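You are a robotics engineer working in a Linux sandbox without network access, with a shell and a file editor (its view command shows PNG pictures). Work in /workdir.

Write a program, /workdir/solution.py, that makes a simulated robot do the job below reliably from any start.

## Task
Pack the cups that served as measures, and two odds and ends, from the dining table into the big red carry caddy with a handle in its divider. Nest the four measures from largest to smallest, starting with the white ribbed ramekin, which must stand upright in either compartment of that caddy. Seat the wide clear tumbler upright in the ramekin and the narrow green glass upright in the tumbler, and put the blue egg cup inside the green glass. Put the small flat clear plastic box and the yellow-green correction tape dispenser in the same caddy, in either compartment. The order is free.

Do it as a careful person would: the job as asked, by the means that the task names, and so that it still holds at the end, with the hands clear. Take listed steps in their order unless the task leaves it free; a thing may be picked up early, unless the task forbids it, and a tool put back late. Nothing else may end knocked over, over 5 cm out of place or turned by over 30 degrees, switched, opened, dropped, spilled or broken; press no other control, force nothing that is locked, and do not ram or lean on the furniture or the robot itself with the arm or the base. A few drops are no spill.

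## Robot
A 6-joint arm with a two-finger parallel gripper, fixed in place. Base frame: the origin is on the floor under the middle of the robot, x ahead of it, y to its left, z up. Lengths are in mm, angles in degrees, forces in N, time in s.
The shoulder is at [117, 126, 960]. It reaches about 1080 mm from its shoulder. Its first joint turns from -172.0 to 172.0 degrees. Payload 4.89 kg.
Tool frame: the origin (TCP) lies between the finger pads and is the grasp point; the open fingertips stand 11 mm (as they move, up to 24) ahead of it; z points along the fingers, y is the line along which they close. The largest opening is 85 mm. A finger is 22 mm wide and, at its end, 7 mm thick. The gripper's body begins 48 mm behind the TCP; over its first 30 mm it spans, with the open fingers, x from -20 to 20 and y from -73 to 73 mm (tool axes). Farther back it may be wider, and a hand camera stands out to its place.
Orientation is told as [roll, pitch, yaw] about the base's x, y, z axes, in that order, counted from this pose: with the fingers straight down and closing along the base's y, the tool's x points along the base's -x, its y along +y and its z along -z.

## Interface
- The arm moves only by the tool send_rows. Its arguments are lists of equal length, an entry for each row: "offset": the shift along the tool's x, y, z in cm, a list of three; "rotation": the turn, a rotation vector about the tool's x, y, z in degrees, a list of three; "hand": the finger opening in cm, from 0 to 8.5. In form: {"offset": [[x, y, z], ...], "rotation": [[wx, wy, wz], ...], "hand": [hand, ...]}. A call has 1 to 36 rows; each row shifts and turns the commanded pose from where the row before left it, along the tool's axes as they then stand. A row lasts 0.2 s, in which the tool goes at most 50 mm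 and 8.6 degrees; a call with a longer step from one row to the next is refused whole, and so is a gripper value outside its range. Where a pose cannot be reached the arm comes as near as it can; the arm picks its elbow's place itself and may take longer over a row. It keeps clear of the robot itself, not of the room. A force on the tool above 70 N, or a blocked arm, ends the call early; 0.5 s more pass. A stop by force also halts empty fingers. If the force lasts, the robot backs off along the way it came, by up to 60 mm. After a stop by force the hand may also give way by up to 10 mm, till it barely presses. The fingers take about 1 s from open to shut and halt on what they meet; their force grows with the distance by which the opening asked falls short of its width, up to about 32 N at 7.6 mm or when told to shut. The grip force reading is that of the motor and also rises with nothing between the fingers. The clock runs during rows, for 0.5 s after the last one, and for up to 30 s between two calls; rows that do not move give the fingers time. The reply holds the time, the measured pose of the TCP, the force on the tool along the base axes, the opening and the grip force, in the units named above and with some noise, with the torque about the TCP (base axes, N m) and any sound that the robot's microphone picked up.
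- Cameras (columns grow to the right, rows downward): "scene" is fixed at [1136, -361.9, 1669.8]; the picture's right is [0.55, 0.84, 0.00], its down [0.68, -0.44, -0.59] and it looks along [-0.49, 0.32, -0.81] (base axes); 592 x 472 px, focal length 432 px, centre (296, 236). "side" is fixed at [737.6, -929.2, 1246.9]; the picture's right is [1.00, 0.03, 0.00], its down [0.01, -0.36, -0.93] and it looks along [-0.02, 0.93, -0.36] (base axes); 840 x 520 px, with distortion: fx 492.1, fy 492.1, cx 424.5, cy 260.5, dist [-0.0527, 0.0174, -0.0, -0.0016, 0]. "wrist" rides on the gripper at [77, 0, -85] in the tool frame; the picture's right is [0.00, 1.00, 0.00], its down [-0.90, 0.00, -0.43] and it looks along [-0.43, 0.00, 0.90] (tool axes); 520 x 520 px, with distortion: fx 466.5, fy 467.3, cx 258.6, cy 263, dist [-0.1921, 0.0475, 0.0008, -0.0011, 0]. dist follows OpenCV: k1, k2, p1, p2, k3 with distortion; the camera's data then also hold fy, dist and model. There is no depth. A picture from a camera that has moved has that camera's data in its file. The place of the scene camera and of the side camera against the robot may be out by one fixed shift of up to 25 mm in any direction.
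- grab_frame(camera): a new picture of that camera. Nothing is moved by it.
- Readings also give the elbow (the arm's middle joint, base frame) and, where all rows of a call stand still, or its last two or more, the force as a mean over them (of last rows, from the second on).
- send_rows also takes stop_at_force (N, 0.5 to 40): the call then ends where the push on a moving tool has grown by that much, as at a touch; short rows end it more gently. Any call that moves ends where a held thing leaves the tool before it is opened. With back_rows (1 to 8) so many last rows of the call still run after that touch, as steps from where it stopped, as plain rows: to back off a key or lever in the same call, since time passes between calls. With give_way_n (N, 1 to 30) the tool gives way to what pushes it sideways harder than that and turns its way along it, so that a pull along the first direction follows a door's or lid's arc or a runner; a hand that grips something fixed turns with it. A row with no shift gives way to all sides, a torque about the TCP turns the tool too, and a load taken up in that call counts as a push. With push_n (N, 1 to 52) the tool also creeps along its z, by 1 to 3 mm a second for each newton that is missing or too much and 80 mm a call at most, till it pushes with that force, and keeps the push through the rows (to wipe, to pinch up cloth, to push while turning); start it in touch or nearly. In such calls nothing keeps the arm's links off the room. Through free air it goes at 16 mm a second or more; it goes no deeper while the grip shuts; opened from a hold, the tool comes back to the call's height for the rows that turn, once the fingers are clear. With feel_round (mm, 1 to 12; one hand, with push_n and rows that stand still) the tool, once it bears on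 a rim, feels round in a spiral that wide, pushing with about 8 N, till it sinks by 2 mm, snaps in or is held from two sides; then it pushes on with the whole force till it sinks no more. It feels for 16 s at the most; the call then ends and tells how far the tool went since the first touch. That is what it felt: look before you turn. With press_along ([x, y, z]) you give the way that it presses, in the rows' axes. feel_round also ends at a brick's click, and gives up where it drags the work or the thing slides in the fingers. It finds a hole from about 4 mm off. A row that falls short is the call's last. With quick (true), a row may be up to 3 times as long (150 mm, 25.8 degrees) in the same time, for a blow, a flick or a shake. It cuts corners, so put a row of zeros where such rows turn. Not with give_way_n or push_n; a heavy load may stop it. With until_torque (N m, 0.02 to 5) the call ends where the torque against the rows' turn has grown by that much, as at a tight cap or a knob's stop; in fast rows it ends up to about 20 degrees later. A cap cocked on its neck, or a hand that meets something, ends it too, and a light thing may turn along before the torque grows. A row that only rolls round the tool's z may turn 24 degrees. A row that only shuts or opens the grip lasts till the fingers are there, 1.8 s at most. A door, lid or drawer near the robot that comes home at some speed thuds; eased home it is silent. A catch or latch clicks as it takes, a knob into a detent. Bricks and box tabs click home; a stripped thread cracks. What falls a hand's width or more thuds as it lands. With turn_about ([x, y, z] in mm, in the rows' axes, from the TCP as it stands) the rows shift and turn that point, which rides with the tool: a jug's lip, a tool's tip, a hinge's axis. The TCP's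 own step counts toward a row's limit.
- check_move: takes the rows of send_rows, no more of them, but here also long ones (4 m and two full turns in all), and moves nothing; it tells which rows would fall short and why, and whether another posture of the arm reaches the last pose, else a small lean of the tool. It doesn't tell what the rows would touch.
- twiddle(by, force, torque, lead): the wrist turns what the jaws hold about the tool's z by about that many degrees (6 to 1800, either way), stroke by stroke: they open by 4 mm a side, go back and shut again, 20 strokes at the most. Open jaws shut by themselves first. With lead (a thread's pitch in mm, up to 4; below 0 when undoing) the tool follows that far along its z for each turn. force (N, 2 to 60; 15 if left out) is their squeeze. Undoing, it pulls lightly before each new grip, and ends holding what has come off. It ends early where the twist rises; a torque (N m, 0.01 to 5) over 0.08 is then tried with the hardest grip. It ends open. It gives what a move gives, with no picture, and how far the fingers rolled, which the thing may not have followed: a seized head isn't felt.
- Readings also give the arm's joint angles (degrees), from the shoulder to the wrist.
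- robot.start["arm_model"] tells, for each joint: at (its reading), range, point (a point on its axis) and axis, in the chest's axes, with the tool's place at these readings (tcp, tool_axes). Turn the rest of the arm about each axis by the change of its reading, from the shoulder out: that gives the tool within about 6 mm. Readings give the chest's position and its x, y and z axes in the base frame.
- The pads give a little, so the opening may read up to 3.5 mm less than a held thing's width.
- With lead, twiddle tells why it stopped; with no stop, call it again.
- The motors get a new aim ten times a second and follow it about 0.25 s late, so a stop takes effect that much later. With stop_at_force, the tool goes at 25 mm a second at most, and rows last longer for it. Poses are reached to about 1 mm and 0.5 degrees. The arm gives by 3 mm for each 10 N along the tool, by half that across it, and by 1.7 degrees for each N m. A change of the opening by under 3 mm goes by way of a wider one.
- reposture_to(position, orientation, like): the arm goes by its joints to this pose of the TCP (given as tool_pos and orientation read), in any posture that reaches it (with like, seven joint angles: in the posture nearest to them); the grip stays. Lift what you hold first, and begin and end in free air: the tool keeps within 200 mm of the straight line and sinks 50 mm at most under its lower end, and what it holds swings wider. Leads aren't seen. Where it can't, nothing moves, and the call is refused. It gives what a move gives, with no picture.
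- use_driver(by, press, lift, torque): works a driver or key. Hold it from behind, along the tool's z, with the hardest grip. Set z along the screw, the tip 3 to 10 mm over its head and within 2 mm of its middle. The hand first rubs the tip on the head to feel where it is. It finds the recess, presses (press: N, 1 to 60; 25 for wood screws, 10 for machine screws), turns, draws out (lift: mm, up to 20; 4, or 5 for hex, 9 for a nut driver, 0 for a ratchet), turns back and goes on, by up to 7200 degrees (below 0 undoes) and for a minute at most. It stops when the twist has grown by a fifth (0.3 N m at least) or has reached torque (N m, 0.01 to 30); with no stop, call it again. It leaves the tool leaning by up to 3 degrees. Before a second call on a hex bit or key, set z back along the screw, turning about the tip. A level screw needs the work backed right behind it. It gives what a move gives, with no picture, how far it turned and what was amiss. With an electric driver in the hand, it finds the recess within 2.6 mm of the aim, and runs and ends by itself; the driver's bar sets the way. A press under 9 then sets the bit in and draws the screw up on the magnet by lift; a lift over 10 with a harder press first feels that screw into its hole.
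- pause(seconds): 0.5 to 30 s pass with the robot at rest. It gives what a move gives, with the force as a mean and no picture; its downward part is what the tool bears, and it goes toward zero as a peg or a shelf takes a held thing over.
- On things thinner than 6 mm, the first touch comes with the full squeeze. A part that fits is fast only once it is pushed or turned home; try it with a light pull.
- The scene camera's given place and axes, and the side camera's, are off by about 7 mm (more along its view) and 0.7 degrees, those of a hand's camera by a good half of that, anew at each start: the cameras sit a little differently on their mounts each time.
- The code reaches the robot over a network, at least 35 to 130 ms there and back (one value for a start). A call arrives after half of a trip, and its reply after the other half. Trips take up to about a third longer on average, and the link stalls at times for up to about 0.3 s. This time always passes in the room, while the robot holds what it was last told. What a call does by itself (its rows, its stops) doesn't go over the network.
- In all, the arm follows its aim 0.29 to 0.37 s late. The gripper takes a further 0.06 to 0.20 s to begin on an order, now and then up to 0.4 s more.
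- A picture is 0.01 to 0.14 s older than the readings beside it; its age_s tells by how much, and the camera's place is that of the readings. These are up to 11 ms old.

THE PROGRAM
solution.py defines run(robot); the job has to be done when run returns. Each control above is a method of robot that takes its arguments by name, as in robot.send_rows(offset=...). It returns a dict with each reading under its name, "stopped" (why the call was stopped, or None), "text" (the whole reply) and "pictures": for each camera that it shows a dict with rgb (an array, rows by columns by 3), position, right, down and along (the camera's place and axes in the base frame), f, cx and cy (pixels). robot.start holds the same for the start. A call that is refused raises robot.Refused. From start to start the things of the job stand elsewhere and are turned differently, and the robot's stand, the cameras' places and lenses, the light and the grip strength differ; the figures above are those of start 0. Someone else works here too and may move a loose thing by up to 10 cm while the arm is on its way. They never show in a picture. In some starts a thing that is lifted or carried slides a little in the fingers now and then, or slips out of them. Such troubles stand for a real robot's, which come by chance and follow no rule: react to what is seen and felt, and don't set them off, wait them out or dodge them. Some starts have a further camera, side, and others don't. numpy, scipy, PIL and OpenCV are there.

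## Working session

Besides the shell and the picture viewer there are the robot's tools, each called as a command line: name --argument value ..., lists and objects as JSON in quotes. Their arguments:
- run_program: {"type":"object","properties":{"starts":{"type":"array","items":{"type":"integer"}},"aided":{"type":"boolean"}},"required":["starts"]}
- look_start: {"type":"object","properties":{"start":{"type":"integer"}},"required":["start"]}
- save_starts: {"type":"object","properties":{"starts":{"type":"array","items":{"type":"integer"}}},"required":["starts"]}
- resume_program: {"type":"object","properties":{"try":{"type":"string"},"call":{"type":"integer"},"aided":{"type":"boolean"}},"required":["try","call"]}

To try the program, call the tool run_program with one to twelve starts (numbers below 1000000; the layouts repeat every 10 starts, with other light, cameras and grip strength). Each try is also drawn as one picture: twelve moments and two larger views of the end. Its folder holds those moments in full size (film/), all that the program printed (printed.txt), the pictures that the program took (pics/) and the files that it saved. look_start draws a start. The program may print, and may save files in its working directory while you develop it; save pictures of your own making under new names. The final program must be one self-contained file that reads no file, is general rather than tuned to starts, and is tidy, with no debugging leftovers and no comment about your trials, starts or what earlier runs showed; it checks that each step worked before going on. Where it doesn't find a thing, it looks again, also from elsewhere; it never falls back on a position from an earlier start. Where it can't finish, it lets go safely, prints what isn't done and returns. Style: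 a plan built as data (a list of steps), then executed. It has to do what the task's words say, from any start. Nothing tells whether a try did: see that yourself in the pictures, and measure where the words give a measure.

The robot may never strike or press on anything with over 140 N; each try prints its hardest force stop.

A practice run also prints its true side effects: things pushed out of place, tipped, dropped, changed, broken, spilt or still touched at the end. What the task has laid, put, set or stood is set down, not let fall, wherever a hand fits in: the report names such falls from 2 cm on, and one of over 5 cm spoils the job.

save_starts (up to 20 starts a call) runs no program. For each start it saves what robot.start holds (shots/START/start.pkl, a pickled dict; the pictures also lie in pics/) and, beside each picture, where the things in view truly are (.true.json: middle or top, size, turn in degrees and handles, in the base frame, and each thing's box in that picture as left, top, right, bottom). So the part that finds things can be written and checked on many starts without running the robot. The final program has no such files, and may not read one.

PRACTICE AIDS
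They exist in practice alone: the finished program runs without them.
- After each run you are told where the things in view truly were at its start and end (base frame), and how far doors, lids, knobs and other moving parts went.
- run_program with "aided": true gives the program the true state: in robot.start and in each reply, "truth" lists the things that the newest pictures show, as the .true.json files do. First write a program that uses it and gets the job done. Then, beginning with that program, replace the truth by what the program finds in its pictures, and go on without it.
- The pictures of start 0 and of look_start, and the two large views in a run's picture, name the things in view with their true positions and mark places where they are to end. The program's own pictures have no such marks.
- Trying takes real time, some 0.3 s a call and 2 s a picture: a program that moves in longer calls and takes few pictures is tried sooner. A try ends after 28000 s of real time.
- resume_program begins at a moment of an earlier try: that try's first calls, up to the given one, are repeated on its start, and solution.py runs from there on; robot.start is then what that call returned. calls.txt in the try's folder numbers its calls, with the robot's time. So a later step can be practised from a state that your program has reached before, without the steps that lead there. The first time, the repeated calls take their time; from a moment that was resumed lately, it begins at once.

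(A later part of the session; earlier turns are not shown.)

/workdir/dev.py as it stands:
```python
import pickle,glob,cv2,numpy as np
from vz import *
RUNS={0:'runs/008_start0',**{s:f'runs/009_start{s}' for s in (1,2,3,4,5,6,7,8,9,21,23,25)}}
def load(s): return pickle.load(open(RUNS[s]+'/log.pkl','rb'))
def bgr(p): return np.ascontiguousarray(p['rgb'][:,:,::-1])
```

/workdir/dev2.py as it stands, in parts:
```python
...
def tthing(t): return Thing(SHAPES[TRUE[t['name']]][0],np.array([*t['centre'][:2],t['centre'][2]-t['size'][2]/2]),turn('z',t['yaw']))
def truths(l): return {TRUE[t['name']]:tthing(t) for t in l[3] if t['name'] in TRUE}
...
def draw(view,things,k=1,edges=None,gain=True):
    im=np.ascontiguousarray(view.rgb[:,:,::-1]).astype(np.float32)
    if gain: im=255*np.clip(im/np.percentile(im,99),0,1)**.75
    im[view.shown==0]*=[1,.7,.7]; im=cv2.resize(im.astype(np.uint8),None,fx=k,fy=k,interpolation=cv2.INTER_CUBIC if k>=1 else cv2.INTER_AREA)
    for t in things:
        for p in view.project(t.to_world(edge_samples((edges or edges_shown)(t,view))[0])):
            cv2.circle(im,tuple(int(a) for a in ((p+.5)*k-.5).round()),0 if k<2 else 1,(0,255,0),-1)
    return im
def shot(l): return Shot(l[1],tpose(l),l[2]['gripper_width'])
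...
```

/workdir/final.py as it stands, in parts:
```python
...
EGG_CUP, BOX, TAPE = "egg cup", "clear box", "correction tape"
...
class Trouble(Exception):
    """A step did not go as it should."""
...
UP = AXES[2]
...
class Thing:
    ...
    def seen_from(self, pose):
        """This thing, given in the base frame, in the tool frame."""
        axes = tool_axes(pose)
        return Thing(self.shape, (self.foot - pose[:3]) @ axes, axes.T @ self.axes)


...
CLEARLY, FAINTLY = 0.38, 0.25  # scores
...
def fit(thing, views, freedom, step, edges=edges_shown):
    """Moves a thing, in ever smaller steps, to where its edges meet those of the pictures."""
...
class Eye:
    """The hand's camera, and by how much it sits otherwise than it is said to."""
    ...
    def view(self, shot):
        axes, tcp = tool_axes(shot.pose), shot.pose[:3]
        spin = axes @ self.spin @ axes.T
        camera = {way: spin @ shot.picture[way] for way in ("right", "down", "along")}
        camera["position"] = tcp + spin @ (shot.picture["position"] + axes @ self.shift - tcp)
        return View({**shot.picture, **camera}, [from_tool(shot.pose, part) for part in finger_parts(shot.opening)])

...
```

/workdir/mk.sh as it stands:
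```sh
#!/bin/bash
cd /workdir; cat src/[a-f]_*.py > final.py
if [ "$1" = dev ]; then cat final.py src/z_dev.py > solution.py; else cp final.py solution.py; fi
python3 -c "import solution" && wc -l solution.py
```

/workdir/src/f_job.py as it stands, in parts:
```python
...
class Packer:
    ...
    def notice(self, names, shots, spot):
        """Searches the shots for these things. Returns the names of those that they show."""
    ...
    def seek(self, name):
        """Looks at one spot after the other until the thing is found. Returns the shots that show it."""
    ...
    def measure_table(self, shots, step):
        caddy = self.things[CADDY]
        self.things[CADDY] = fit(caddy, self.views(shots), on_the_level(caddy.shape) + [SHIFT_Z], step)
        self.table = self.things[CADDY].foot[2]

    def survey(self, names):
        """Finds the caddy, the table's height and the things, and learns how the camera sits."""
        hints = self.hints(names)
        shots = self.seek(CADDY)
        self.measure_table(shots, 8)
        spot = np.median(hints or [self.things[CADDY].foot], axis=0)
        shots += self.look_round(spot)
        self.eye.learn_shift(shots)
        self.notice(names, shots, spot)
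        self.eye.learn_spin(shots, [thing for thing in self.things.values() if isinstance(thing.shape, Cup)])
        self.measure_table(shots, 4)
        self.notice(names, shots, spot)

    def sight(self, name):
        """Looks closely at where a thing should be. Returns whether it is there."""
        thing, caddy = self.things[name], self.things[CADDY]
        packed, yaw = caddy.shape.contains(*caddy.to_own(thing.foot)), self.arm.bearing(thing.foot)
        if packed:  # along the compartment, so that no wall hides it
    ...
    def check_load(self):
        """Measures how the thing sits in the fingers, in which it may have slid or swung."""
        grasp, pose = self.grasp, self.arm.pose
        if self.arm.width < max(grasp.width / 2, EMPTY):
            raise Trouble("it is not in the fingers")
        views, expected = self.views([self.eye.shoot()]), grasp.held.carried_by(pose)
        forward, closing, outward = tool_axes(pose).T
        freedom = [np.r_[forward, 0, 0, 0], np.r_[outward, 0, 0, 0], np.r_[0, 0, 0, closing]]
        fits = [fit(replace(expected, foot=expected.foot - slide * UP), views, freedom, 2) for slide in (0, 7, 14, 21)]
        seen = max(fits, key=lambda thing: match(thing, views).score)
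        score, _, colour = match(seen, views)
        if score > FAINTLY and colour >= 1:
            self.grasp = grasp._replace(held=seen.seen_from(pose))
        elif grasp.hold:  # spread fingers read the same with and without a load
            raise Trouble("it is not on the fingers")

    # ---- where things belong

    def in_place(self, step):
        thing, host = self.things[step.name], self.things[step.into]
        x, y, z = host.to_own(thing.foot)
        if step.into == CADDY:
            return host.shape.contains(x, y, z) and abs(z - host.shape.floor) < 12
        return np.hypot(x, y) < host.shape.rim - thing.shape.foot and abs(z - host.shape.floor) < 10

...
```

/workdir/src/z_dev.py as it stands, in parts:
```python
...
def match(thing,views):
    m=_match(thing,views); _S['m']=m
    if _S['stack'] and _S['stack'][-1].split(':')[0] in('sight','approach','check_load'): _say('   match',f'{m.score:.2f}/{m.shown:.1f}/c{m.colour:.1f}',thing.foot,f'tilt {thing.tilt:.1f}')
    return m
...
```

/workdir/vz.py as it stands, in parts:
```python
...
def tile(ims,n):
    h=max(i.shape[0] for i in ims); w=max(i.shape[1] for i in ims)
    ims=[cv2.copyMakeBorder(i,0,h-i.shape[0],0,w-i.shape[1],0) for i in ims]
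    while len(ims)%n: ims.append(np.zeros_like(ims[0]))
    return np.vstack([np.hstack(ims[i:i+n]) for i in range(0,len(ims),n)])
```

View /workdir/runs/011_start0/film.png

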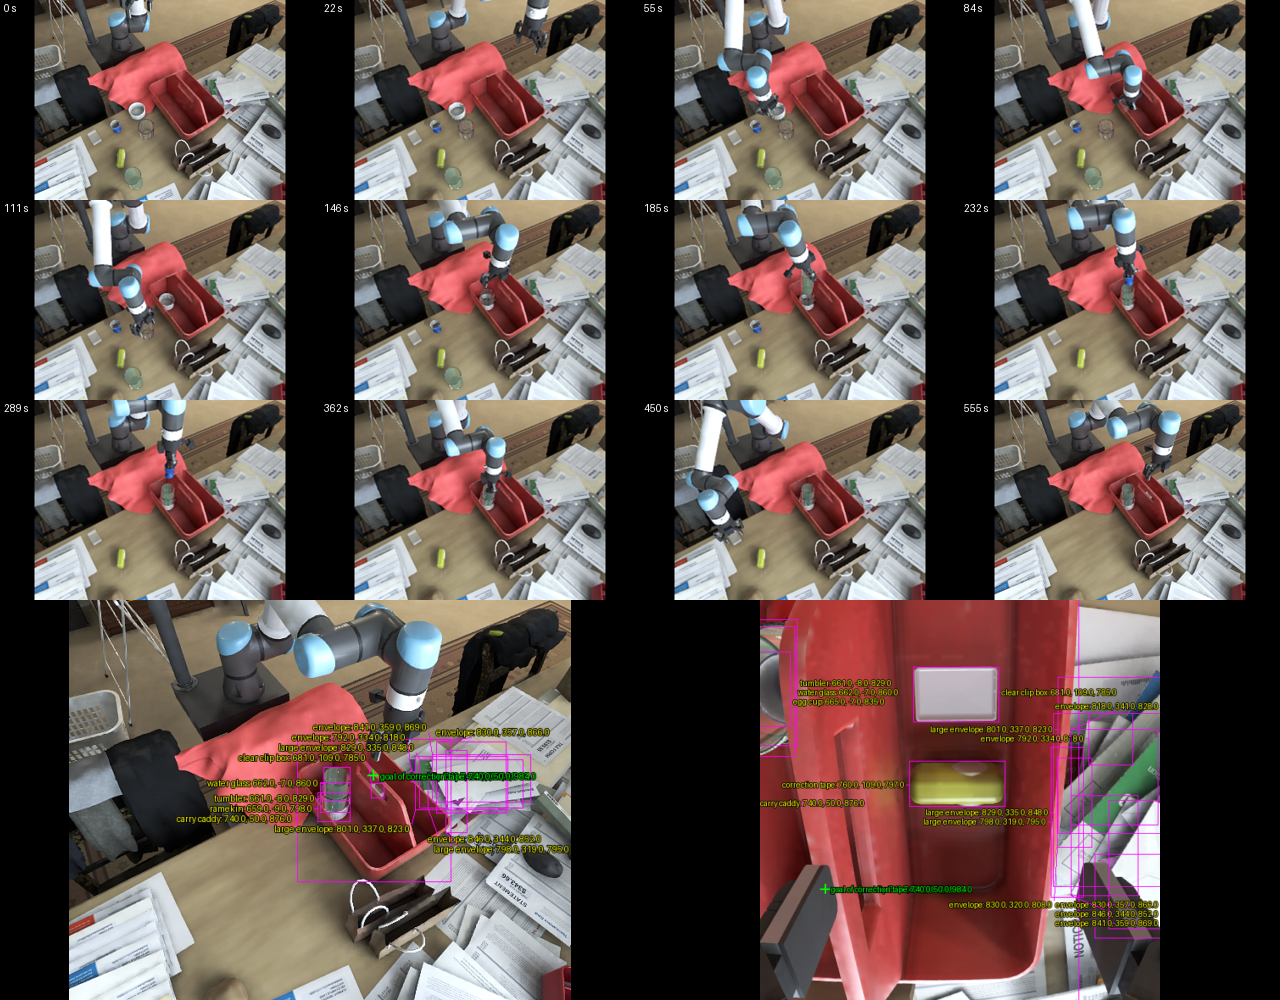

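```bash
cd /workdir && ls runs/011_start0 && cut -c1-210 runs/011_start0/log.txt | head -190
```

```text
calls.txt
film
film.png
log.pkl
log.txt
pics
printed.txt
solution.py
     0.0 pic 0 scene [ 487.   -46.1 1263.     0.     0.     0. ] 84.9 lag 
     0.0 search ramekin 1 (array([ 592.1, -164.6,  760. ]), 0, 46, [0.66, 1.0, 3.3], 'err[-28.9  15.4 -12. ] tilt2')
     0.0 search tumbler 1 (array([ 619.6, -174.9,  760. ]), 0, 92, [0.53, 1.0, 2.0], 'err[-140.4   25.1  -10. ] tilt0')
     0.0 search green glass 1 (array([ 919.7, -354.7,  760. ]), 0, 130, [0.49, 1.0, 4.96], 'err[-17.3   6.3 -10. ] tilt0')
     0.0 search egg cup 1 (array([ 622. , -310.1,  760. ]), 0, 62, [0.53, 1.0, 13.28], 'err[-28.    9.9 -10. ] tilt0')
     0.0 search clear box 1 (array([ 605.3, -430. ,  760. ]), 5, 22, [0.58, 1.0, 2.0], 'err[-29.7   7.  -10. ] tilt0')
     0.0 search correction tape 1 (array([ 788.3, -361.2,  760. ]), 145, 45, [0.61, 1.0, 2.78], 'err[-20.7   8.8  -9.5] tilt0')
       0.0 pic 1 scene [ 487.   -46.1 1263.     0.     0.     0. ] 84.9 lag 
       0.0 search carry caddy 1 (array([721. ,  71.1, 760. ]), 180, 118, [0.52, 1.0, 2.48], 'err[-20.   21.1 -57. ] tilt0')
      15.8 pic 2 wrist [ 679.   -16.8 1139.9    0.2    1.7   64.7] 84.9 lag [-0.2 -0.1 -0.6]
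      18.8 pic 3 wrist [ 675.4   74.7 1139.6    0.     5.    -5.7] 84.9 lag [-0.3 -0.1 -0.5]
      21.7 pic 4 wrist [ 696.2  166.9 1140.7   -0.2    1.8  -75.7] 84.9 lag [-0.1 -0.2 -0.6]
      21.7 search carry caddy 3 (array([744.6,  45.9, 760. ]), 1, 118, [0.48, 2.61, 2.49], 'err[  3.6  -4.1 -57. ] tilt0')
      21.7 seek carry caddy [744.6  45.9 760. ]
    26.6 pic 5 wrist [ 662.2 -242.9 1149.4    0.2    1.6 -112.3] 84.9 lag [ 0.6 -0.3 -0.5]
    29.5 pic 6 wrist [ 583.6 -300.1 1150.9    0.1    5.5  -42.5] 84.9 lag [ 0.  -0.3 -0.8]
    32.5 pic 7 wrist [ 533.9 -377.7 1150.6   -0.3    1.9   27.4] 84.9 lag [-0.1 -0.2 -0.8]
    32.5 search ramekin 6 (array([ 620.8, -183.1,  770. ]), 0, 46, [0.7, 4.12, 2.9], 'err[-0.2 -3.1 -2. ] tilt2')
    32.5 search tumbler 6 (array([ 759. , -201.3,  770. ]), 0, 92, [0.64, 4.84, 2.0], 'err[-1.  -1.3  0. ] tilt0')
    32.5 search green glass 6 None
    32.5 search egg cup 6 (array([ 650.4, -322.1,  770. ]), 0, 62, [0.69, 3.81, 8.62], 'err[ 0.4 -2.1  0. ] tilt0')
    32.5 search clear box 6 (array([ 635.6, -439.6,  770. ]), 5, 22, [0.58, 3.18, 2.0], 'err[ 0.6 -2.6  0. ] tilt0')
    32.5 search correction tape 6 (array([ 808.9, -370.8,  770. ]), 149, 45, [0.58, 3.35, 2.14], 'err[-0.1 -0.8  0.5] tilt0')
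    32.5 search ramekin 6 (array([ 622.4, -180.9,  769.8]), 0, 46, [0.74, 4.15, 2.95], 'err[ 1.4 -0.9 -2.2] tilt2')
    32.5 search tumbler 6 (array([ 759.7, -201.1,  769.8]), 0, 92, [0.69, 4.85, 2.0], 'err[-0.3 -1.1 -0.2] tilt0')
    32.5 search green glass 6 None
    32.5 search egg cup 6 (array([ 650.2, -320.8,  769.8]), 0, 62, [0.73, 3.76, 8.73], 'err[ 0.2 -0.8 -0.2] tilt0')
    32.5 search clear box 6 (array([ 635.5, -438.2,  769.8]), 5, 22, [0.62, 3.16, 2.0], 'err[ 0.5 -1.2 -0.2] tilt0')
    32.5 search correction tape 6 (array([ 810.4, -371.2,  769.8]), 148, 45, [0.62, 3.32, 2.14], 'err[ 1.4 -1.2  0.2] tilt0')
    32.5 survey table 769.8 [-0.2  0.7 -0.8] [-4.4  1.4  4.5] missing ['green glass']
    32.5 carry caddy [740.1  49.7 769.8] err[ -0.9  -0.3 -47.2] tilt0
    32.5 ramekin [ 622.4 -180.9  769.8] err[ 1.4 -0.9 -2.2] tilt2
    32.5 tumbler [ 759.7 -201.1  769.8] err[-0.3 -1.1 -0.2] tilt0
    32.5 egg cup [ 650.2 -320.8  769.8] err[ 0.2 -0.8 -0.2] tilt0
    32.5 clear box [ 635.5 -438.2  769.8] err[ 0.5 -1.2 -0.2] tilt0
    32.5 correction tape [ 810.4 -371.2  769.8] err[ 1.4 -1.2  0.2] tilt0
      47.8 pic 8 wrist [ 651.7 -196.  1018.7    0.4   10.4  -30.8] 84.9 lag [-0.3 -0.2 -0.5]
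      49.7 pic 9 wrist [ 585.  -158.5 1019.4   -0.1    1.5  -30.9] 84.9 lag [-0.1 -0.2 -0.9]
      49.7    match 0.77/2.0/c3.2 [ 623.2 -180.7  769.8] tilt 0.0
      49.7 sight ramekin True 0.77 [ 623.2 -180.7  769.8] err[ 2.2 -0.7 -2.2] tilt2 caddy [740.1  49.7 769.8] err[ -0.9  -0.3 -47.2] tilt0
        54.6 pic 10 wrist [ 634.6 -223.1  859.4    4.7    0.2   14. ] 30.5 lag [-0.5 -0.3 -0.9]
        54.6    match 0.58/0.9/c3.0 [ 621.2 -180.7  769.8] tilt 0.0
        54.6 grasp [ 631.5 -221.7  813.7    5.     0.    14.1] shift [-2.  0.  0.] mid [ 0.  40.3 24.5] err[ 0.2 -0.7 -2.2] tilt2
          58.6 feel False left [-1.5 -0.1 -1.7 -0.1  0.1  0.3]
          60.7 opening 0 6.8 31.6
          65.3 pic 11 wrist [ 630.5 -222.6 1063.6    4.7    0.1   14.4] 6.8 lag [ 0.1 -0.  -0.8]
          65.3    match 0.49/0.3/c3.0 [ 618.9 -181.8 1015.8] tilt 3.3
          65.3    match 0.48/0.3/c3.0 [ 618.8 -182.5 1016.5] tilt 3.3
          65.3    match 0.49/0.3/c3.0 [ 618.5 -183.5 1020.4] tilt 2.2
          65.3    match 0.41/0.4/c3.1 [ 622.7 -182.3 1012.7] tilt 1.3
          65.3    match 0.49/0.3/c3.0 [ 618.9 -181.8 1015.8] tilt 3.3
          65.3 load ramekin mid [-0.2 40.3 28.3] tilt 3.3 err[ 0.1  0.6 -5.3] tilt2
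      65.3 landing 0.46 [701.7 -20.3 821.4   5.   -3.2  79.9]
          73.8 feel False left [ 0.5  0.9 -1.7  0.   0.2 -0.1]
          73.8 pic 12 wrist [702.2 -19.4 963.7   5.   -3.   79.8] 6.8 lag [-0.2 -0.  -0.5]
          73.8    match 0.45/0.3/c3.2 [660.4 -10.9 916.6] tilt 0.2
          73.8    match 0.46/0.3/c3.2 [661.  -11.2 917.1] tilt 0.2
          73.8    match 0.51/0.3/c3.2 [661.8 -11.9 920.7] tilt 1.0
          73.8    match 0.41/0.4/c3.3 [662.4 -10.3 917.3] tilt 0.7
          73.8    match 0.51/0.3/c3.2 [661.8 -11.9 920.7] tilt 1.0
          73.8 load ramekin mid [ 1.2 39.1 23.4] tilt 1.0 err[ 0.8 -0.3 -1.3] tilt3
          84.4 feel True left [-1.9  2.  13.6  0.  -0.1 -0.2]
          86.3 opening 20 20.4 0.1
      95.8 pic 13 wrist [ 694.4  -10.8 1020.2   -0.1   10.3   -0.2] 84.7 lag [-0.3 -0.2 -0.5]
      97.3 pic 14 wrist [ 618.5   -7.9 1020.3   -0.1    1.6   -0.1] 84.7 lag [ 0.1 -0.2 -0.6]
      97.3    match 0.78/2.0/c2.6 [660.5  -8.7 771.2] tilt 0.0
      97.3 sight ramekin True 0.78 [660.5  -8.7 771.2] err[ 3.5 -0.7 -3.8] tilt0 caddy [740.3  49.4 769.8] err[  0.3  -0.6 -47.2] tilt0
    97.3 RESULT ramekin None
     100.0 pic 15 wrist [ 794.6 -218.2 1016.3    0.1   10.4  -26.6] 84.7 lag [-0.1 -0.2 -0.6]
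     102.0 pic 16 wrist [ 735.8 -190.3 1021.    -0.1    1.7  -26.5] 84.7 lag [ 0.1 -0.2 -0.7]
     102.0    match 0.80/2.0/c2.0 [ 759.5 -200.8  769.8] tilt 0.0
     102.0 sight tumbler True 0.80 [ 759.5 -200.8  769.8] err[-0.5 -0.8 -0.2] tilt0 caddy [740.3  49.4 769.8] err[  0.3  -0.6 -47.2] tilt0
       106.7 pic 17 wrist [ 762.4 -199.8  894.2    0.1  -15.    18.3] 84.7 lag [ 0.2  0.1 -0.4]
       106.7    match 0.72/1.0/c2.0 [ 760.  -200.3  769.8] tilt 0.0
       106.7 grasp [ 763.4 -199.2  848.3    0.   -15.    18.4] shift [0.5 0.5 0. ] mid [11.9 -0.  30.5] err[-0.  -0.3 -0.2] tilt0
         110.6 feel False left [-0.6 -0.  -0.1  0.1  0.  -0.1]
         112.4 opening 0 78.8 31.7
         117.0 pic 18 wrist [ 764.2 -199.  1099.1    0.2  -14.9   18.3] 78.8 lag [ 0.2  0.  -0.7]
         117.0    match 0.65/0.6/c2.0 [ 767.5 -197.6 1018.4] tilt 1.8
         117.0    match 0.64/0.7/c2.0 [ 767.7 -197.6 1018.2] tilt 1.8
         117.0    match 0.67/0.6/c2.0 [ 762.  -199.5 1020.1] tilt 0.2
         117.0    match 0.28/0.8/c2.0 [ 771.7 -196.2  997. ] tilt 5.2
         117.0    match 0.67/0.6/c2.0 [ 762.  -199.5 1020.1] tilt 0.2
         117.0 load tumbler mid [10.8 -0.  31.3] tilt 0.2 err[ 1.   0.3 -0.9] tilt0
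     117.0 landing 0.95 [659.7  -6.5 858.3  -0.  -14.8 109.9]
         128.4 feel False left [ 0.9 -0.6 -0.6 -0.1  0.2  0. ]
         128.4 pic 19 wrist [660.6  -7.1 925.7  -0.1 -14.6 109.9] 78.8 lag [-0.2  0.2 -0.9]
         128.4    match 0.63/0.6/c2.0 [662.1 -10.8 847.1] tilt 0.4
         128.4    match 0.62/0.6/c2.0 [662.  -10.4 847.2] tilt 0.2
         128.4    match 0.18/0.8/c2.0 [658.7  -1.2 825.6] tilt 4.9
         128.4    match 0.18/0.8/c2.0 [658.7  -1.2 825.5] tilt 4.9
         128.4    match 0.63/0.6/c2.0 [662.1 -10.8 847.1] tilt 0.4
         128.4 load tumbler mid [11.8 -0.  30.6] tilt 0.4 err[-0.1 -0.5  0.1] tilt0
         135.0 feel True left [ 0.4  0.3 15.6 -0.3  0.1  0.1]
         136.6 opening 85 85.1 0.0
     146.3 pic 20 wrist [ 699.9   -7.7 1018.7    0.    10.3   -0.3] 85.1 lag [-0.3 -0.  -0.8]
     148.2 pic 21 wrist [ 639.2   -9.  1019.7    0.3    2.    -0.3] 85.1 lag [-0.2  0.1 -0.6]
     148.2    match 0.68/2.0/c2.0 [660.5  -9.2 784. ] tilt 0.0
     148.2 sight tumbler True 0.68 [660.5  -9.2 784. ] err[-0.5 -1.2  1. ] tilt0 caddy [741.1  49.2 769.8] err[  0.1  -0.8 -47.2] tilt0
   148.2 RESULT tumbler None
     148.2 pic 22 scene [ 639.2   -9.  1019.7    0.3    2.    -0.3] 85.1 lag 
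     148.2 search green glass 1 (array([ 922.4, -354.5,  769.8]), 0, 130, [0.5, 1.0, 4.96], 'err[-14.6   6.5  -0.2] tilt0')
     151.8 pic 23 wrist [ 757.6 -366.5 1152.1   -0.3    1.9   39.8] 85.1 lag [-0.1  0.  -0.8]
     154.7 pic 24 wrist [ 770.2 -286.4 1149.8    0.     5.3  -30.8] 85.1 lag [-0.2 -0.4 -0.8]
     157.6 pic 25 wrist [ 820.  -220.9 1150.4    0.     1.7 -100.7] 85.1 lag [-0.2 -0.3 -0.4]
     157.6 search green glass 3 (array([ 937.3, -361.9,  769.8]), 0, 130, [0.67, 2.88, 3.28], 'err[ 0.3 -0.9 -0.2] tilt0')
     157.6 seek green glass [ 937.3 -361.9  769.8]
     160.9 pic 26 wrist [ 804.6 -313.6 1019.6    0.2   10.2  -30.6] 85.1 lag [-0.1  0.  -0.8]
     162.4 pic 27 wrist [ 847.7 -323.4 1020.5   -0.2    1.9  -30.3] 85.1 lag [ 0.3 -0.2 -0.9]
     162.4    match 0.75/1.8/c3.0 [ 937.5 -362.2  769.8] tilt 0.0
     162.4 sight green glass True 0.75 [ 937.5 -362.2  769.8] err[ 0.5 -1.2 -0.2] tilt0 caddy [741.1  49.2 769.8] err[  0.1  -0.8 -47.2] tilt0
       166.3 pic 28 wrist [ 940.1 -362.4  934.7    0.1  -20.   -15.3] 85.1 lag [ 0.1  0.2 -0.7]
       166.3    match 0.72/1.0/c3.3 [ 937.3 -361.4  769.8] tilt 0.0
       166.3 grasp [ 940.6 -362.3  890.3    0.   -20.   -15.5] shift [-0.2  0.8  0. ] mid [22.2  0.  51. ] err[ 0.3 -0.4 -0.2] tilt0
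         169.1 feel False left [ 0.4 -0.4 -1.8  0.1  0.1 -0.3]
         171.1 opening 0 67.2 31.5
         175.7 pic 29 wrist [ 899.7 -346.  1139.3    0.1  -19.9  -15.8] 67.2 lag [ 0.1 -0.  -0.7]
         175.7    match 0.53/0.6/c3.9 [ 897.6 -345.2 1020. ] tilt 0.1
         175.7    match 0.10/0.6/c4.0 [ 900.1 -345.9 1010.8] tilt 1.3
         175.7    match 0.09/0.6/c4.0 [ 900.5 -346.  1010.8] tilt 1.5
         175.7    match 0.30/0.8/c4.2 [ 906.4 -347.7  994.6] tilt 3.7
         175.7    match 0.53/0.6/c3.9 [ 897.6 -345.2 1020. ] tilt 0.1
         175.7 load green glass mid [20.7  0.  50.3] tilt 0.1 err[ 1.4 -0.3 -1. ] tilt0
     175.7 landing 1.0 [660.5  -6.8 915.3   0.  -19.8  90. ]
         185.1 feel False left [ 0.6 -1.3  1.  -0.1  0.1  0.1]
         185.1 pic 30 wrist [ 661.1   -8.1 1026.3   -0.1  -19.7   90.1] 67.2 lag [-0.5  0.2 -0.7]
         185.1    match 0.59/0.6/c3.8 [661.3 -11.9 908. ] tilt 0.3
         185.1    match 0.58/0.6/c3.8 [661.3 -11.9 908. ] tilt 0.1
         185.1    match 0.07/0.6/c3.9 [661.3  -7.3 896.9] tilt 1.9
         185.1    match 0.22/0.9/c3.6 [661.3  -5.6 875.7] tilt 1.9
         185.1    match 0.59/0.6/c3.8 [661.3 -11.9 908. ] tilt 0.3
         185.1 load green glass mid [21.2  0.  49. ] tilt 0.3 err[0.2 1.4 0. ] tilt0
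         192.7 feel True left [ 0.9  2.1 10.9 -0.2 -0.1  0.2]
         194.4 opening 79 79.5 0.0
     202.5 pic 31 wrist [ 704.3   -8.7 1020.1    0.    10.4   -0.2] 85.2 lag [-0.3 -0.1 -0.5]
     204.0 pic 32 wrist [ 661.6   -9.5 1020.1   -0.1    1.6   -0.2] 85.2 lag [-0.  -0.1 -0.6]
     204.0    match 0.71/2.0/c2.3 [662.8  -8.7 796. ] tilt 0.0
     204.0 sight green glass True 0.71 [662.8  -8.7 796. ] err[ 0.8 -0.7  1. ] tilt0 caddy [741.3  49.2 769.8] err[  0.3  -0.8 -47.2] tilt0
   204.0 RESULT green glass None
     206.9 pic 33 wrist [ 678.8 -341.  1018.5    0.    10.5  -40. ] 85.2 lag [-0.2 -0.  -0.7]
     208.8 pic 34 wrist [ 623.  -300.  1020.2   -0.2    1.4  -40. ] 85.2 lag [-0.2 -0.4 -1.2]
     208.8    match 0.83/2.0/c3.8 [ 650.9 -320.8  769.8] tilt 0.0
     208.8 sight egg cup True 0.83 [ 650.9 -320.8  769.8] err[ 0.9 -0.8 -0.2] tilt0 caddy [741.3  49.2 769.8] err[  0.3  -0.8 -47.2] tilt0
       213.5 pic 35 wrist [ 651.4 -319.3  885.8    0.1   -0.1    5.1] 3.0 lag [-0.2 -0.4 -1. ]
       213.5    match 0.67/0.8/c7.5 [ 650.9 -320.3  769.8] tilt 0.0
       213.5 grasp [ 650.9 -320.3  840.6    0.     0.     5. ] shift [0.  0.5 0. ] mid [ 0.   0.  39.9] err[ 0.9 -0.3 -0.2] tilt0
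         218.6 feel False left [-0.9 -0.5  1.3  0.   0.  -0.3]
         220.4 opening 19 18.7 0.0
         224.8 pic 36 wrist [ 651.2 -321.  1088.7    0.     0.     4.7] 18.7 lag [-0.1 -0.1 -0.9]
         224.8    match 0.36/0.3/c12.9 [ 653.9 -320.8 1014.3] tilt 0.4
         224.8    match 0.36/0.3/c12.9 [ 653.9 -320.8 1014.3] tilt 0.4
         224.8    match 0.39/0.5/c13.9 [ 657.5 -320.5 1002.3] tilt 6.7
         224.8    match 0.39/0.5/c13.9 [ 657.5 -320.5 1002.3] tilt 6.7
         224.8    match 0.39/0.5/c13.9 [ 657.5 -320.5 1002.3] tilt 6.7
         224.8 load egg cup mid [-2.7 -0.  55.6] tilt 6.7 err[  2.9  -0.8 -14.9] tilt1
     224.8 landing 1.0 [662.8 -12.5 925.6  -0.    6.7 270. ]
         232.3 feel False left [-0.8  0.2 -0.3 -0.1 -0.1  0.1]
         232.3 pic 37 wrist [ 662.   -12.3 1042.3   -0.1    6.6  -89.9] 18.7 lag [-0.1 -0.2 -1.1]
         232.3    match 0.39/0.4/c17.2 [661.8  -7.8 956.9] tilt 7.7
         232.3    match 0.29/0.6/c19.4 [661.8 -12.2 937.6] tilt 1.8
         232.3    match 0.32/0.6/c19.5 [661.8 -10.7 932.5] tilt 4.4
         232.3    match 0.29/0.6/c19.5 [661.9 -12.5 936.9] tilt 1.8
         232.3    match 0.39/0.4/c17.2 [661.8  -7.8 956.9] tilt 7.7
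         232.3 load egg cup mid [-6.  -0.  54.4] tilt 7.7 err[ -1.1  -4.  -13.4] tilt7
         240.5 feel False left [ 0.3 -1.8 -1.6  0.   0.3 -0. ]
       240.5 TROUBLE ['carry_out:egg cup'] put:egg cup there is nothing to set it on [663.1  -3.5 910.7   0.   -0.8 -90. ] 18.7
       258.0 feel True left [-1.6 -0.3  2.9  0.  -0.1 -0.1]
       259.9 opening 3 2.9 0.1
     267.7 pic 38 wrist [ 678.4 -343.4 1019.6    0.    10.2  -40.1] 85.2 lag [-0.  -0.  -0.5]
     269.2 pic 39 wrist [ 621.4 -296.  1019.4    0.2    1.6  -39.7] 85.2 lag [-0.2 -0.3 -0.6]
     269.2    match 0.82/2.0/c3.9 [ 650.7 -321.3  769.8] tilt 0.0
     269.2 sight egg cup True 0.82 [ 650.7 -321.3  769.8] err[ 0.7 -0.3 -0.2] tilt0 caddy [741.3  49.2 769.8] err[  0.3  -0.8 -47.2] tilt0
       273.8 pic 40 wrist [ 649.7 -320.3  885.3    0.1    0.     5.3] 2.3 lag [-0.1 -0.1 -0.9]
       273.8    match 0.69/0.8/c8.0 [ 650.7 -320.8  769.8] tilt 0.0
       273.8 grasp [ 650.7 -320.8  840.6    0.     0.     5. ] shift [0.  0.5 0. ] mid [ 0.   0.  39.9] err[ 0.7  0.2 -0.2] tilt0
         277.8 feel False left [ 0.1 -0.2 -1.5 -0.2 -0.4 -0.2]
         279.6 opening 19 18.8 0.0
         284.2 pic 41 wrist [ 651.7 -323.4 1090.    -0.2   -0.4    4.8] 19.3 lag [-0.2 -0.1 -0.8]
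         284.2    match 0.40/0.3/c13.1 [ 653.5 -323.5 1018.4] tilt 0.4
         284.2    match 0.40/0.3/c13.1 [ 653.4 -323.5 1018.4] tilt 0.4
         284.2    match 0.34/0.5/c13.9 [ 656.5 -323.2 1008.9] tilt 7.1
         284.2    match 0.37/0.5/c14.9 [ 659.2 -323.   999.8] tilt 6.0
         284.2    match 0.40/0.3/c13.1 [ 653.4 -323.5 1018.4] tilt 0.4
         284.2 load egg cup mid [-1.2  0.  40.6] tilt 0.4 err[ 2.2 -0.4 -2.6] tilt0
     284.2 landing 1.0 [663.2  -7.6 910.6  -0.    0.  250. ]
         292.3 feel False left [ 0.7  1.3  0.9 -0.2  0.4 -0.2]
         292.3 pic 42 wrist [ 663.9   -6.3 1028.5   -0.2    0.4 -110.2] 19.3 lag [-0.3 -0.3 -0.6]
         292.3    match 0.35/0.3/c15.9 [663.4  -7.1 957.6] tilt 0.4
         292.3    match 0.35/0.3/c16.0 [663.4  -7.2 957.6] tilt 0.4
         292.3    match 0.41/0.4/c17.4 [662.2 -10.4 944.6] tilt 1.9
```

```bash
cd /workdir && cut -c1-190 runs/011_start0/log.txt | tail -n +190 | grep -v "match\|pic " | head -90; cat dev2.py vz.py
```

```text
         292.3 load egg cup mid [-5.8  0.1 52.9] tilt 1.9 err[ -3.1  -5.4 -14.4] tilt1
         300.6 feel False left [ 0.1 -1.  -0.6 -0.1  0.1  0.1]
       300.6 TROUBLE ['carry_out:egg cup'] put:egg cup there is nothing to set it on [ 665.3   -3.   910.1   -0.1   -1.4 -109.9] 19.3
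       318.7 feel True left [ 0.7  0.6  1.   0.1 -0.2  0.2]
       320.5 opening 3 2.3 0.0
     329.8 sight egg cup True 0.82 [ 651.9 -320.   769.8] err[ 0.9 -1.  -0.2] tilt0 caddy [741.3  49.2 769.8] err[  0.3  -0.8 -47.2] tilt0
       334.4 grasp [ 651.9 -319.3  840.6    0.     0.     5.1] shift [0.  0.8 0. ] mid [ 0.   0.  39.9] err[ 0.9 -0.3 -0.2] tilt0
         338.4 feel False left [-2.  -1.2 -0.  -0.2  0.1  0.1]
         340.2 opening 19 18.4 0.1
         344.8 load egg cup mid [-3.   0.  41.6] tilt 0.3 err[ 1.7 -0.2 -2. ] tilt1
     344.8 landing 1.0 [663.8  -5.9 911.6   0.   -0.  250. ]
         352.9 feel False left [-0.6  0.1 -0.9  0.1 -0.1 -0.1]
         352.9 load egg cup mid [-9.  -0.  57.4] tilt 2.1 err[ -2.8  -7.3 -17.7] tilt1
         362.5 feel False left [ 2.2  1.1 -2.1 -0.   0.2 -0.1]
       362.5 TROUBLE ['carry_out:egg cup'] put:egg cup there is nothing to set it on [ 668.8    2.9  912.9    0.    -2.  -110.1] 18.4
       380.7 feel True left [-0.  -0.3  1.8  0.1 -0.2  0.1]
       382.7 opening 3 3.2 0.0
     392.6 sight egg cup True 0.82 [ 654.4 -320.   769.8] err[ 1.4 -1.  -0.2] tilt0 caddy [741.3  49.2 769.8] err[  0.3  -0.8 -47.2] tilt0
       397.3 grasp [ 654.4 -319.5  840.6    0.     0.     5.3] shift [0.  0.5 0. ] mid [ 0.   0.  39.9] err[ 1.4 -0.5 -0.2] tilt0
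         400.1 feel False left [-1.1  0.6 -0.9  0.1  0.1  0.1]
         401.9 opening 19 17.9 0.1
         406.4 load egg cup mid [-2.   0.  41.4] tilt 0.3 err[ 1.8  0.6 -2.4] tilt0
     406.4 landing 1.0 [662.5  -7.  911.4   0.    0.4 280. ]
         413.6 feel False left [-0.1  0.4  1.1  0.1 -0.1 -0. ]
         413.6 load egg cup mid [-1.8 -0.  39.9] tilt 0.8 err[ 0.7 -1.2 -0.4] tilt0
         421.6 feel True left [ 1.1 -1.5 11.5  0.1 -0.1 -0. ]
         423.6 opening 3 1.8 0.0
     433.0 sight egg cup True 0.58 [667.   -9.  800.8] err[ 2.  -1.  -3.2] tilt0 caddy [741.3  48.9 769.8] err[  0.3  -1.1 -47.2] tilt0
   433.0 RESULT egg cup None
     438.4 sight clear box True 0.77 [ 635.5 -438.4  769.8] err[ 0.5 -1.4 -0.2] tilt0 caddy [741.3  48.9 769.8] err[  0.3  -1.1 -47.2] tilt0
       445.5 grasp [ 636.6 -437.7  797.9    0.   -10.     4.7] shift [1.  0.8 0. ] mid [ 3.1  0.  16.9] err[ 1.5 -0.7 -0.2] tilt0
         449.5 feel False left [-1.7  0.6 -0.4  0.3  0.3  0.2]
         451.5 opening 0 44.7 31.5
         455.9 load clear box mid [ 1.2 -0.  17.3] tilt 1.0 err[ 1.6  0.4 -0.5] tilt0
     455.9 landing 0.59 [681.3 108.9 801.9  -0.  -10.7 -90. ]
         466.3 feel False left [-0.3 -2.8  1.4  0.4 -0.  -0. ]
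         466.3 load clear box mid [ 2.  -0.  19.5] tilt 2.1 err[ 0.1 -1.6 -0.2] tilt2
         475.6 feel True left [-0.1  0.3 12.1  0.1 -0.3  0.1]
         477.4 opening 57 56.7 0.1
     489.0 sight clear box True 0.81 [682.1 108.2 774.8] err[ 1.1 -0.8  0.8] tilt0 caddy [740.6  49.7 769.8] err[ -0.4  -0.3 -47.2] tilt0
   489.0 RESULT clear box None
     495.4 sight correction tape True 0.70 [ 810.4 -370.7  769.8] err[ 1.4 -0.7  0.2] tilt0 caddy [740.6  49.7 769.8] err[ -0.4  -0.3 -47.2] tilt0
       502.0 grasp [ 808.7 -370.   805.     0.   -10.   327.6] shift [ 0.2 -0.5  0. ] mid [ 0.   0.  12.9] err[ 1.6 -1.2  0.2] tilt0
         506.0 feel False left [ 0.1 -1.   0.5  0.1  0.1  0.2]
         508.0 opening 0 29.8 32.1
         512.4 load correction tape mid [ 1.   0.  12.9] tilt 0.9 err[ 0.9 -0.5  0.5] tilt0
     512.4 landing 0.67 [760.6 109.1 809.1  -0.  -10.7 -90. ]
         521.9 feel False left [-0.2 -1.3  1.6  0.4  0.1 -0.2]
         521.9 load correction tape mid [ 1.8 -0.  11.6] tilt 1.1 err[ 0.4 -0.6  1. ] tilt1
         531.0 feel True left [ 0.1  0.5 17.7 -0.   0.2 -0.2]
         532.8 opening 40 40.1 0.0
     544.5 sight correction tape True 0.56 [760.8 108.2 773.5] err[ 0.8 -0.8 -1. ] tilt0 caddy [740.1  50.2 769.8] err[  0.1   0.2 -47.2] tilt0
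   544.5 RESULT correction tape None
     547.9 sight egg cup True 0.55 [666.3  -8.7 802. ] err[ 1.3 -1.7 -2. ] tilt0 caddy [740.8  49.7 769.8] err[  0.8  -0.3 -47.3] tilt0
   547.9 RESULT egg cup None
     551.5 sight clear box True 0.81 [681.8 107.9 775.2] err[ 0.8 -1.1  1.2] tilt0 caddy [740.3  49.7 769.8] err[  0.3  -0.3 -47.3] tilt0
   551.5 RESULT clear box None
     555.1 sight correction tape True 0.57 [760.8 108.4 774. ] err[ 0.8 -0.6 -0.5] tilt0 caddy [740.3  49.9 769.8] err[  0.3  -0.1 -47.3] tilt0
   555.1 RESULT correction tape None
 555.1 end
from dev import *
import sys,time
np.set_printoptions(linewidth=200,suppress=True,precision=2)
for f in sorted(glob.glob('src/[a-f]_*.py')): exec(compile(open(f).read(),f,'exec'))
TRUE={'carry caddy':CADDY,'ramekin':RAMEKIN,'tumbler':TUMBLER,'water glass':GLASS,'egg cup':EGG_CUP,'clear clip box':BOX,'correction tape':TAPE}
def tthing(t): return Thing(SHAPES[TRUE[t['name']]][0],np.array([*t['centre'][:2],t['centre'][2]-t['size'][2]/2]),turn('z',t['yaw']))
def truths(l): return {TRUE[t['name']]:tthing(t) for t in l[3] if t['name'] in TRUE}
def tpose(l): return np.r_[l[2]['tool_pos'],l[2]['orientation']]
CT=pickle.load(open('cal_true.pkl','rb'))
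def truepic(s,p):
    x=CT[s]; A=Rc(p).T; Q=A@Rotation.from_rotvec(x[3:6],degrees=True).as_matrix()
    return {**p,'position':p['position']+A@x[:3],'right':Q[:,0],'down':Q[:,1],'along':Q[:,2]}
def tview(s,l): return View(truepic(s,l[1]),[from_tool(tpose(l),p) for p in finger_parts(l[2]['gripper_width'])])
def draw(view,things,k=1,edges=None,gain=True):
    im=np.ascontiguousarray(view.rgb[:,:,::-1]).astype(np.float32)
    if gain: im=255*np.clip(im/np.percentile(im,99),0,1)**.75
    im[view.shown==0]*=[1,.7,.7]; im=cv2.resize(im.astype(np.uint8),None,fx=k,fy=k,interpolation=cv2.INTER_CUBIC if k>=1 else cv2.INTER_AREA)
    for t in things:
        for p in view.project(t.to_world(edge_samples((edges or edges_shown)(t,view))[0])):
            cv2.circle(im,tuple(int(a) for a in ((p+.5)*k-.5).round()),0 if k<2 else 1,(0,255,0),-1)
    return im
def shot(l): return Shot(l[1],tpose(l),l[2]['gripper_width'])
def ms(m): return f'{m.score:.2f}/{m.shown:.1f}/c{m.colour:.1f}'
def err(t,T): return f'e{(t.middle-T.middle).round(1)}'+('' if isinstance(t.shape,Cup) else f' y{(t.yaw-T.yaw+90)%180-90:.1f}')
import pickle,cv2,numpy as np
from lib0 import *
def K(p): return np.array([[p['f'],0,p['cx']],[0,p.get('fy',p['f']),p['cy']],[0,0,1.]])
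def Rc(p): return np.array([p['right'],p['down'],p['along']],float)
def proj(p,X):
    X=np.asarray(X,float).reshape(-1,3); Y=(X-p['position'])@Rc(p).T
    return cv2.projectPoints(Y,np.zeros(3),np.zeros(3),K(p),np.array(p.get('dist',np.zeros(5)),float))[0].reshape(-1,2)
def plane_view(p,o,u,v,ur,vr,s=3,grid=10):
    U,V=np.meshgrid(np.arange(ur[0],ur[1],1/s),np.arange(vr[0],vr[1],1/s))
    X=o+U[...,None]*u+V[...,None]*v
    q=proj(p,X).reshape(U.shape+(2,)).astype(np.float32)
    im=cv2.remap(np.ascontiguousarray(p['rgb'][:,:,::-1]),q[...,0],q[...,1],cv2.INTER_CUBIC)
    return im
def grid(im,ur,vr,s,g=20):
    im=im.copy()
    for a in range(int(np.ceil(ur[0]/g)*g),int(ur[1]),g):
        x=int((a-ur[0])*s); ov=im.copy(); cv2.line(ov,(x,0),(x,im.shape[0]),(0,255,255),1); im=cv2.addWeighted(ov,.3,im,.7,0); cv2.putText(im,str(a),(x+1,10),0,.35,(0,0,255),1)
    for a in range(int(np.ceil(vr[0]/g)*g),int(vr[1]),g):
        y=int((a-vr[0])*s); ov=im.copy(); cv2.line(ov,(0,y),(im.shape[1],y),(0,255,255),1); im=cv2.addWeighted(ov,.3,im,.7,0); cv2.putText(im,str(a),(0,y-1),0,.35,(0,0,255),1)
    return im
def tile(ims,n):
    h=max(i.shape[0] for i in ims); w=max(i.shape[1] for i in ims)
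    ims=[cv2.copyMakeBorder(i,0,h-i.shape[0],0,w-i.shape[1],0) for i in ims]
    while len(ims)%n: ims.append(np.zeros_like(ims[0]))
    return np.vstack([np.hstack(ims[i:i+n]) for i in range(0,len(ims),n)])
```

```bash
cd /workdir && cat > dev3.py <<'E'
from dev2 import *
from vz import tile
def runlog(d):
    shift,spin,P=pickle.load(open(f'runs/{d}/log.pkl','rb'))
    e=Eye(None); e.shift,e.spin=shift,spin
    return e,P
def tt(t):
    th=tthing(t); return th
E
python3 - <<'E'
from dev3 import *
e,P=runlog('011_start0')
ims=[]
for i,l in enumerate(P):
    if 'egg' in l[0] and 'check_load' in l[0] and len(ims)<4:
        v=e.view(shot(l)); print(i,l[0]); T=truths(l)
        ims.append(draw(v,[T[EGG_CUP]],k=2)[440:1040,220:820])
cv2.imwrite('v/a.png',tile(ims,2))
E
```

```text
36 carry_out:egg cup/move_thing:egg cup/pick:egg cup/check_load
37 carry_out:egg cup/move_thing:egg cup/put:egg cup/check_load
41 carry_out:egg cup/move_thing:egg cup/pick:egg cup/check_load
42 carry_out:egg cup/move_thing:egg cup/put:egg cup/check_load
```

View /workdir/v/a.png

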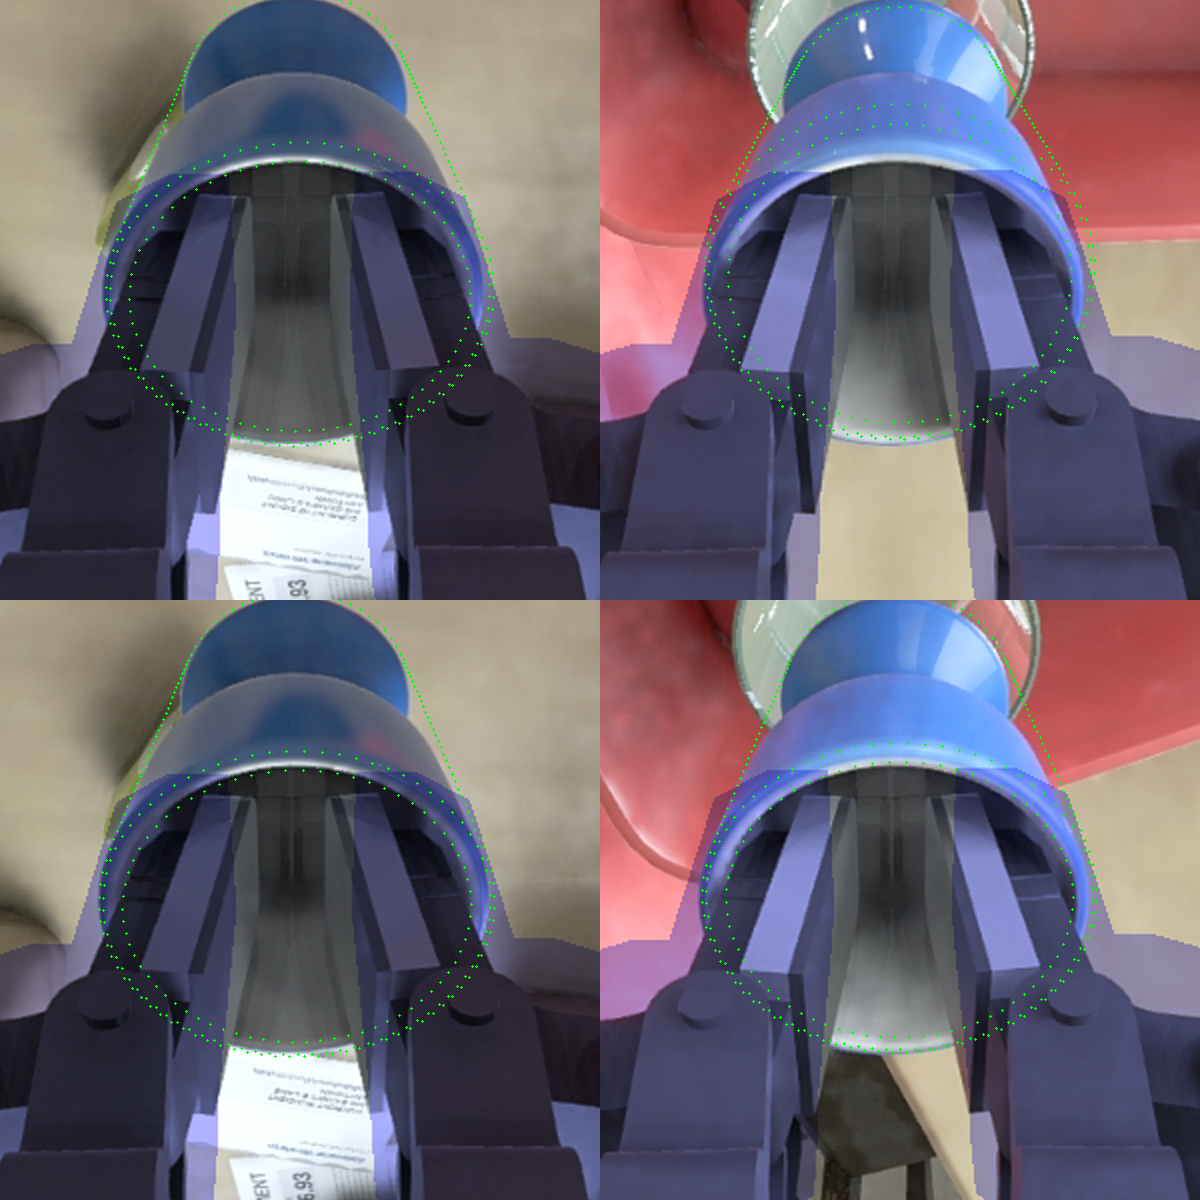

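```bash
cd /workdir && python3 - <<'E'
p='src/f_job.py'; s=open(p).read()
old=s[s.index("        fits = [fit(replace(expected"):s.index("    # ---- where things belong")]
new='''        if grasp.hold:  # spread fingers centre their load, but read the same without it
            score, _, colour = match(fit(expected, views, freedom, 1), views)
            if score < FAINTLY or colour < 1:
                raise Trouble("it is not on the fingers")
            return
        fits = [fit(replace(expected, foot=expected.foot - slide * UP), views, freedom, 2) for slide in (0, 7, 14, 21)]
        seen = max(fits, key=lambda thing: match(thing, views).score - np.linalg.norm(thing.top - expected.top) / 200)
        score, _, colour = match(seen, views)
        if score > FAINTLY and colour >= 1:
            self.grasp = grasp._replace(held=seen.seen_from(pose))

'''
s=s.replace(old,new)
s=s.replace('''        self.measure_table(shots, 4)
        self.notice(names, shots, spot)
''','''        self.measure_table(shots, 4)
        self.notice(names, shots, spot)
        for name in names:
            if name not in self.things:
                with suppress(Lost):
                    self.seek(name)
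''')
open(p,'w').write(s)
E
./mk.sh dev
```

```text
1194 solution.py
```

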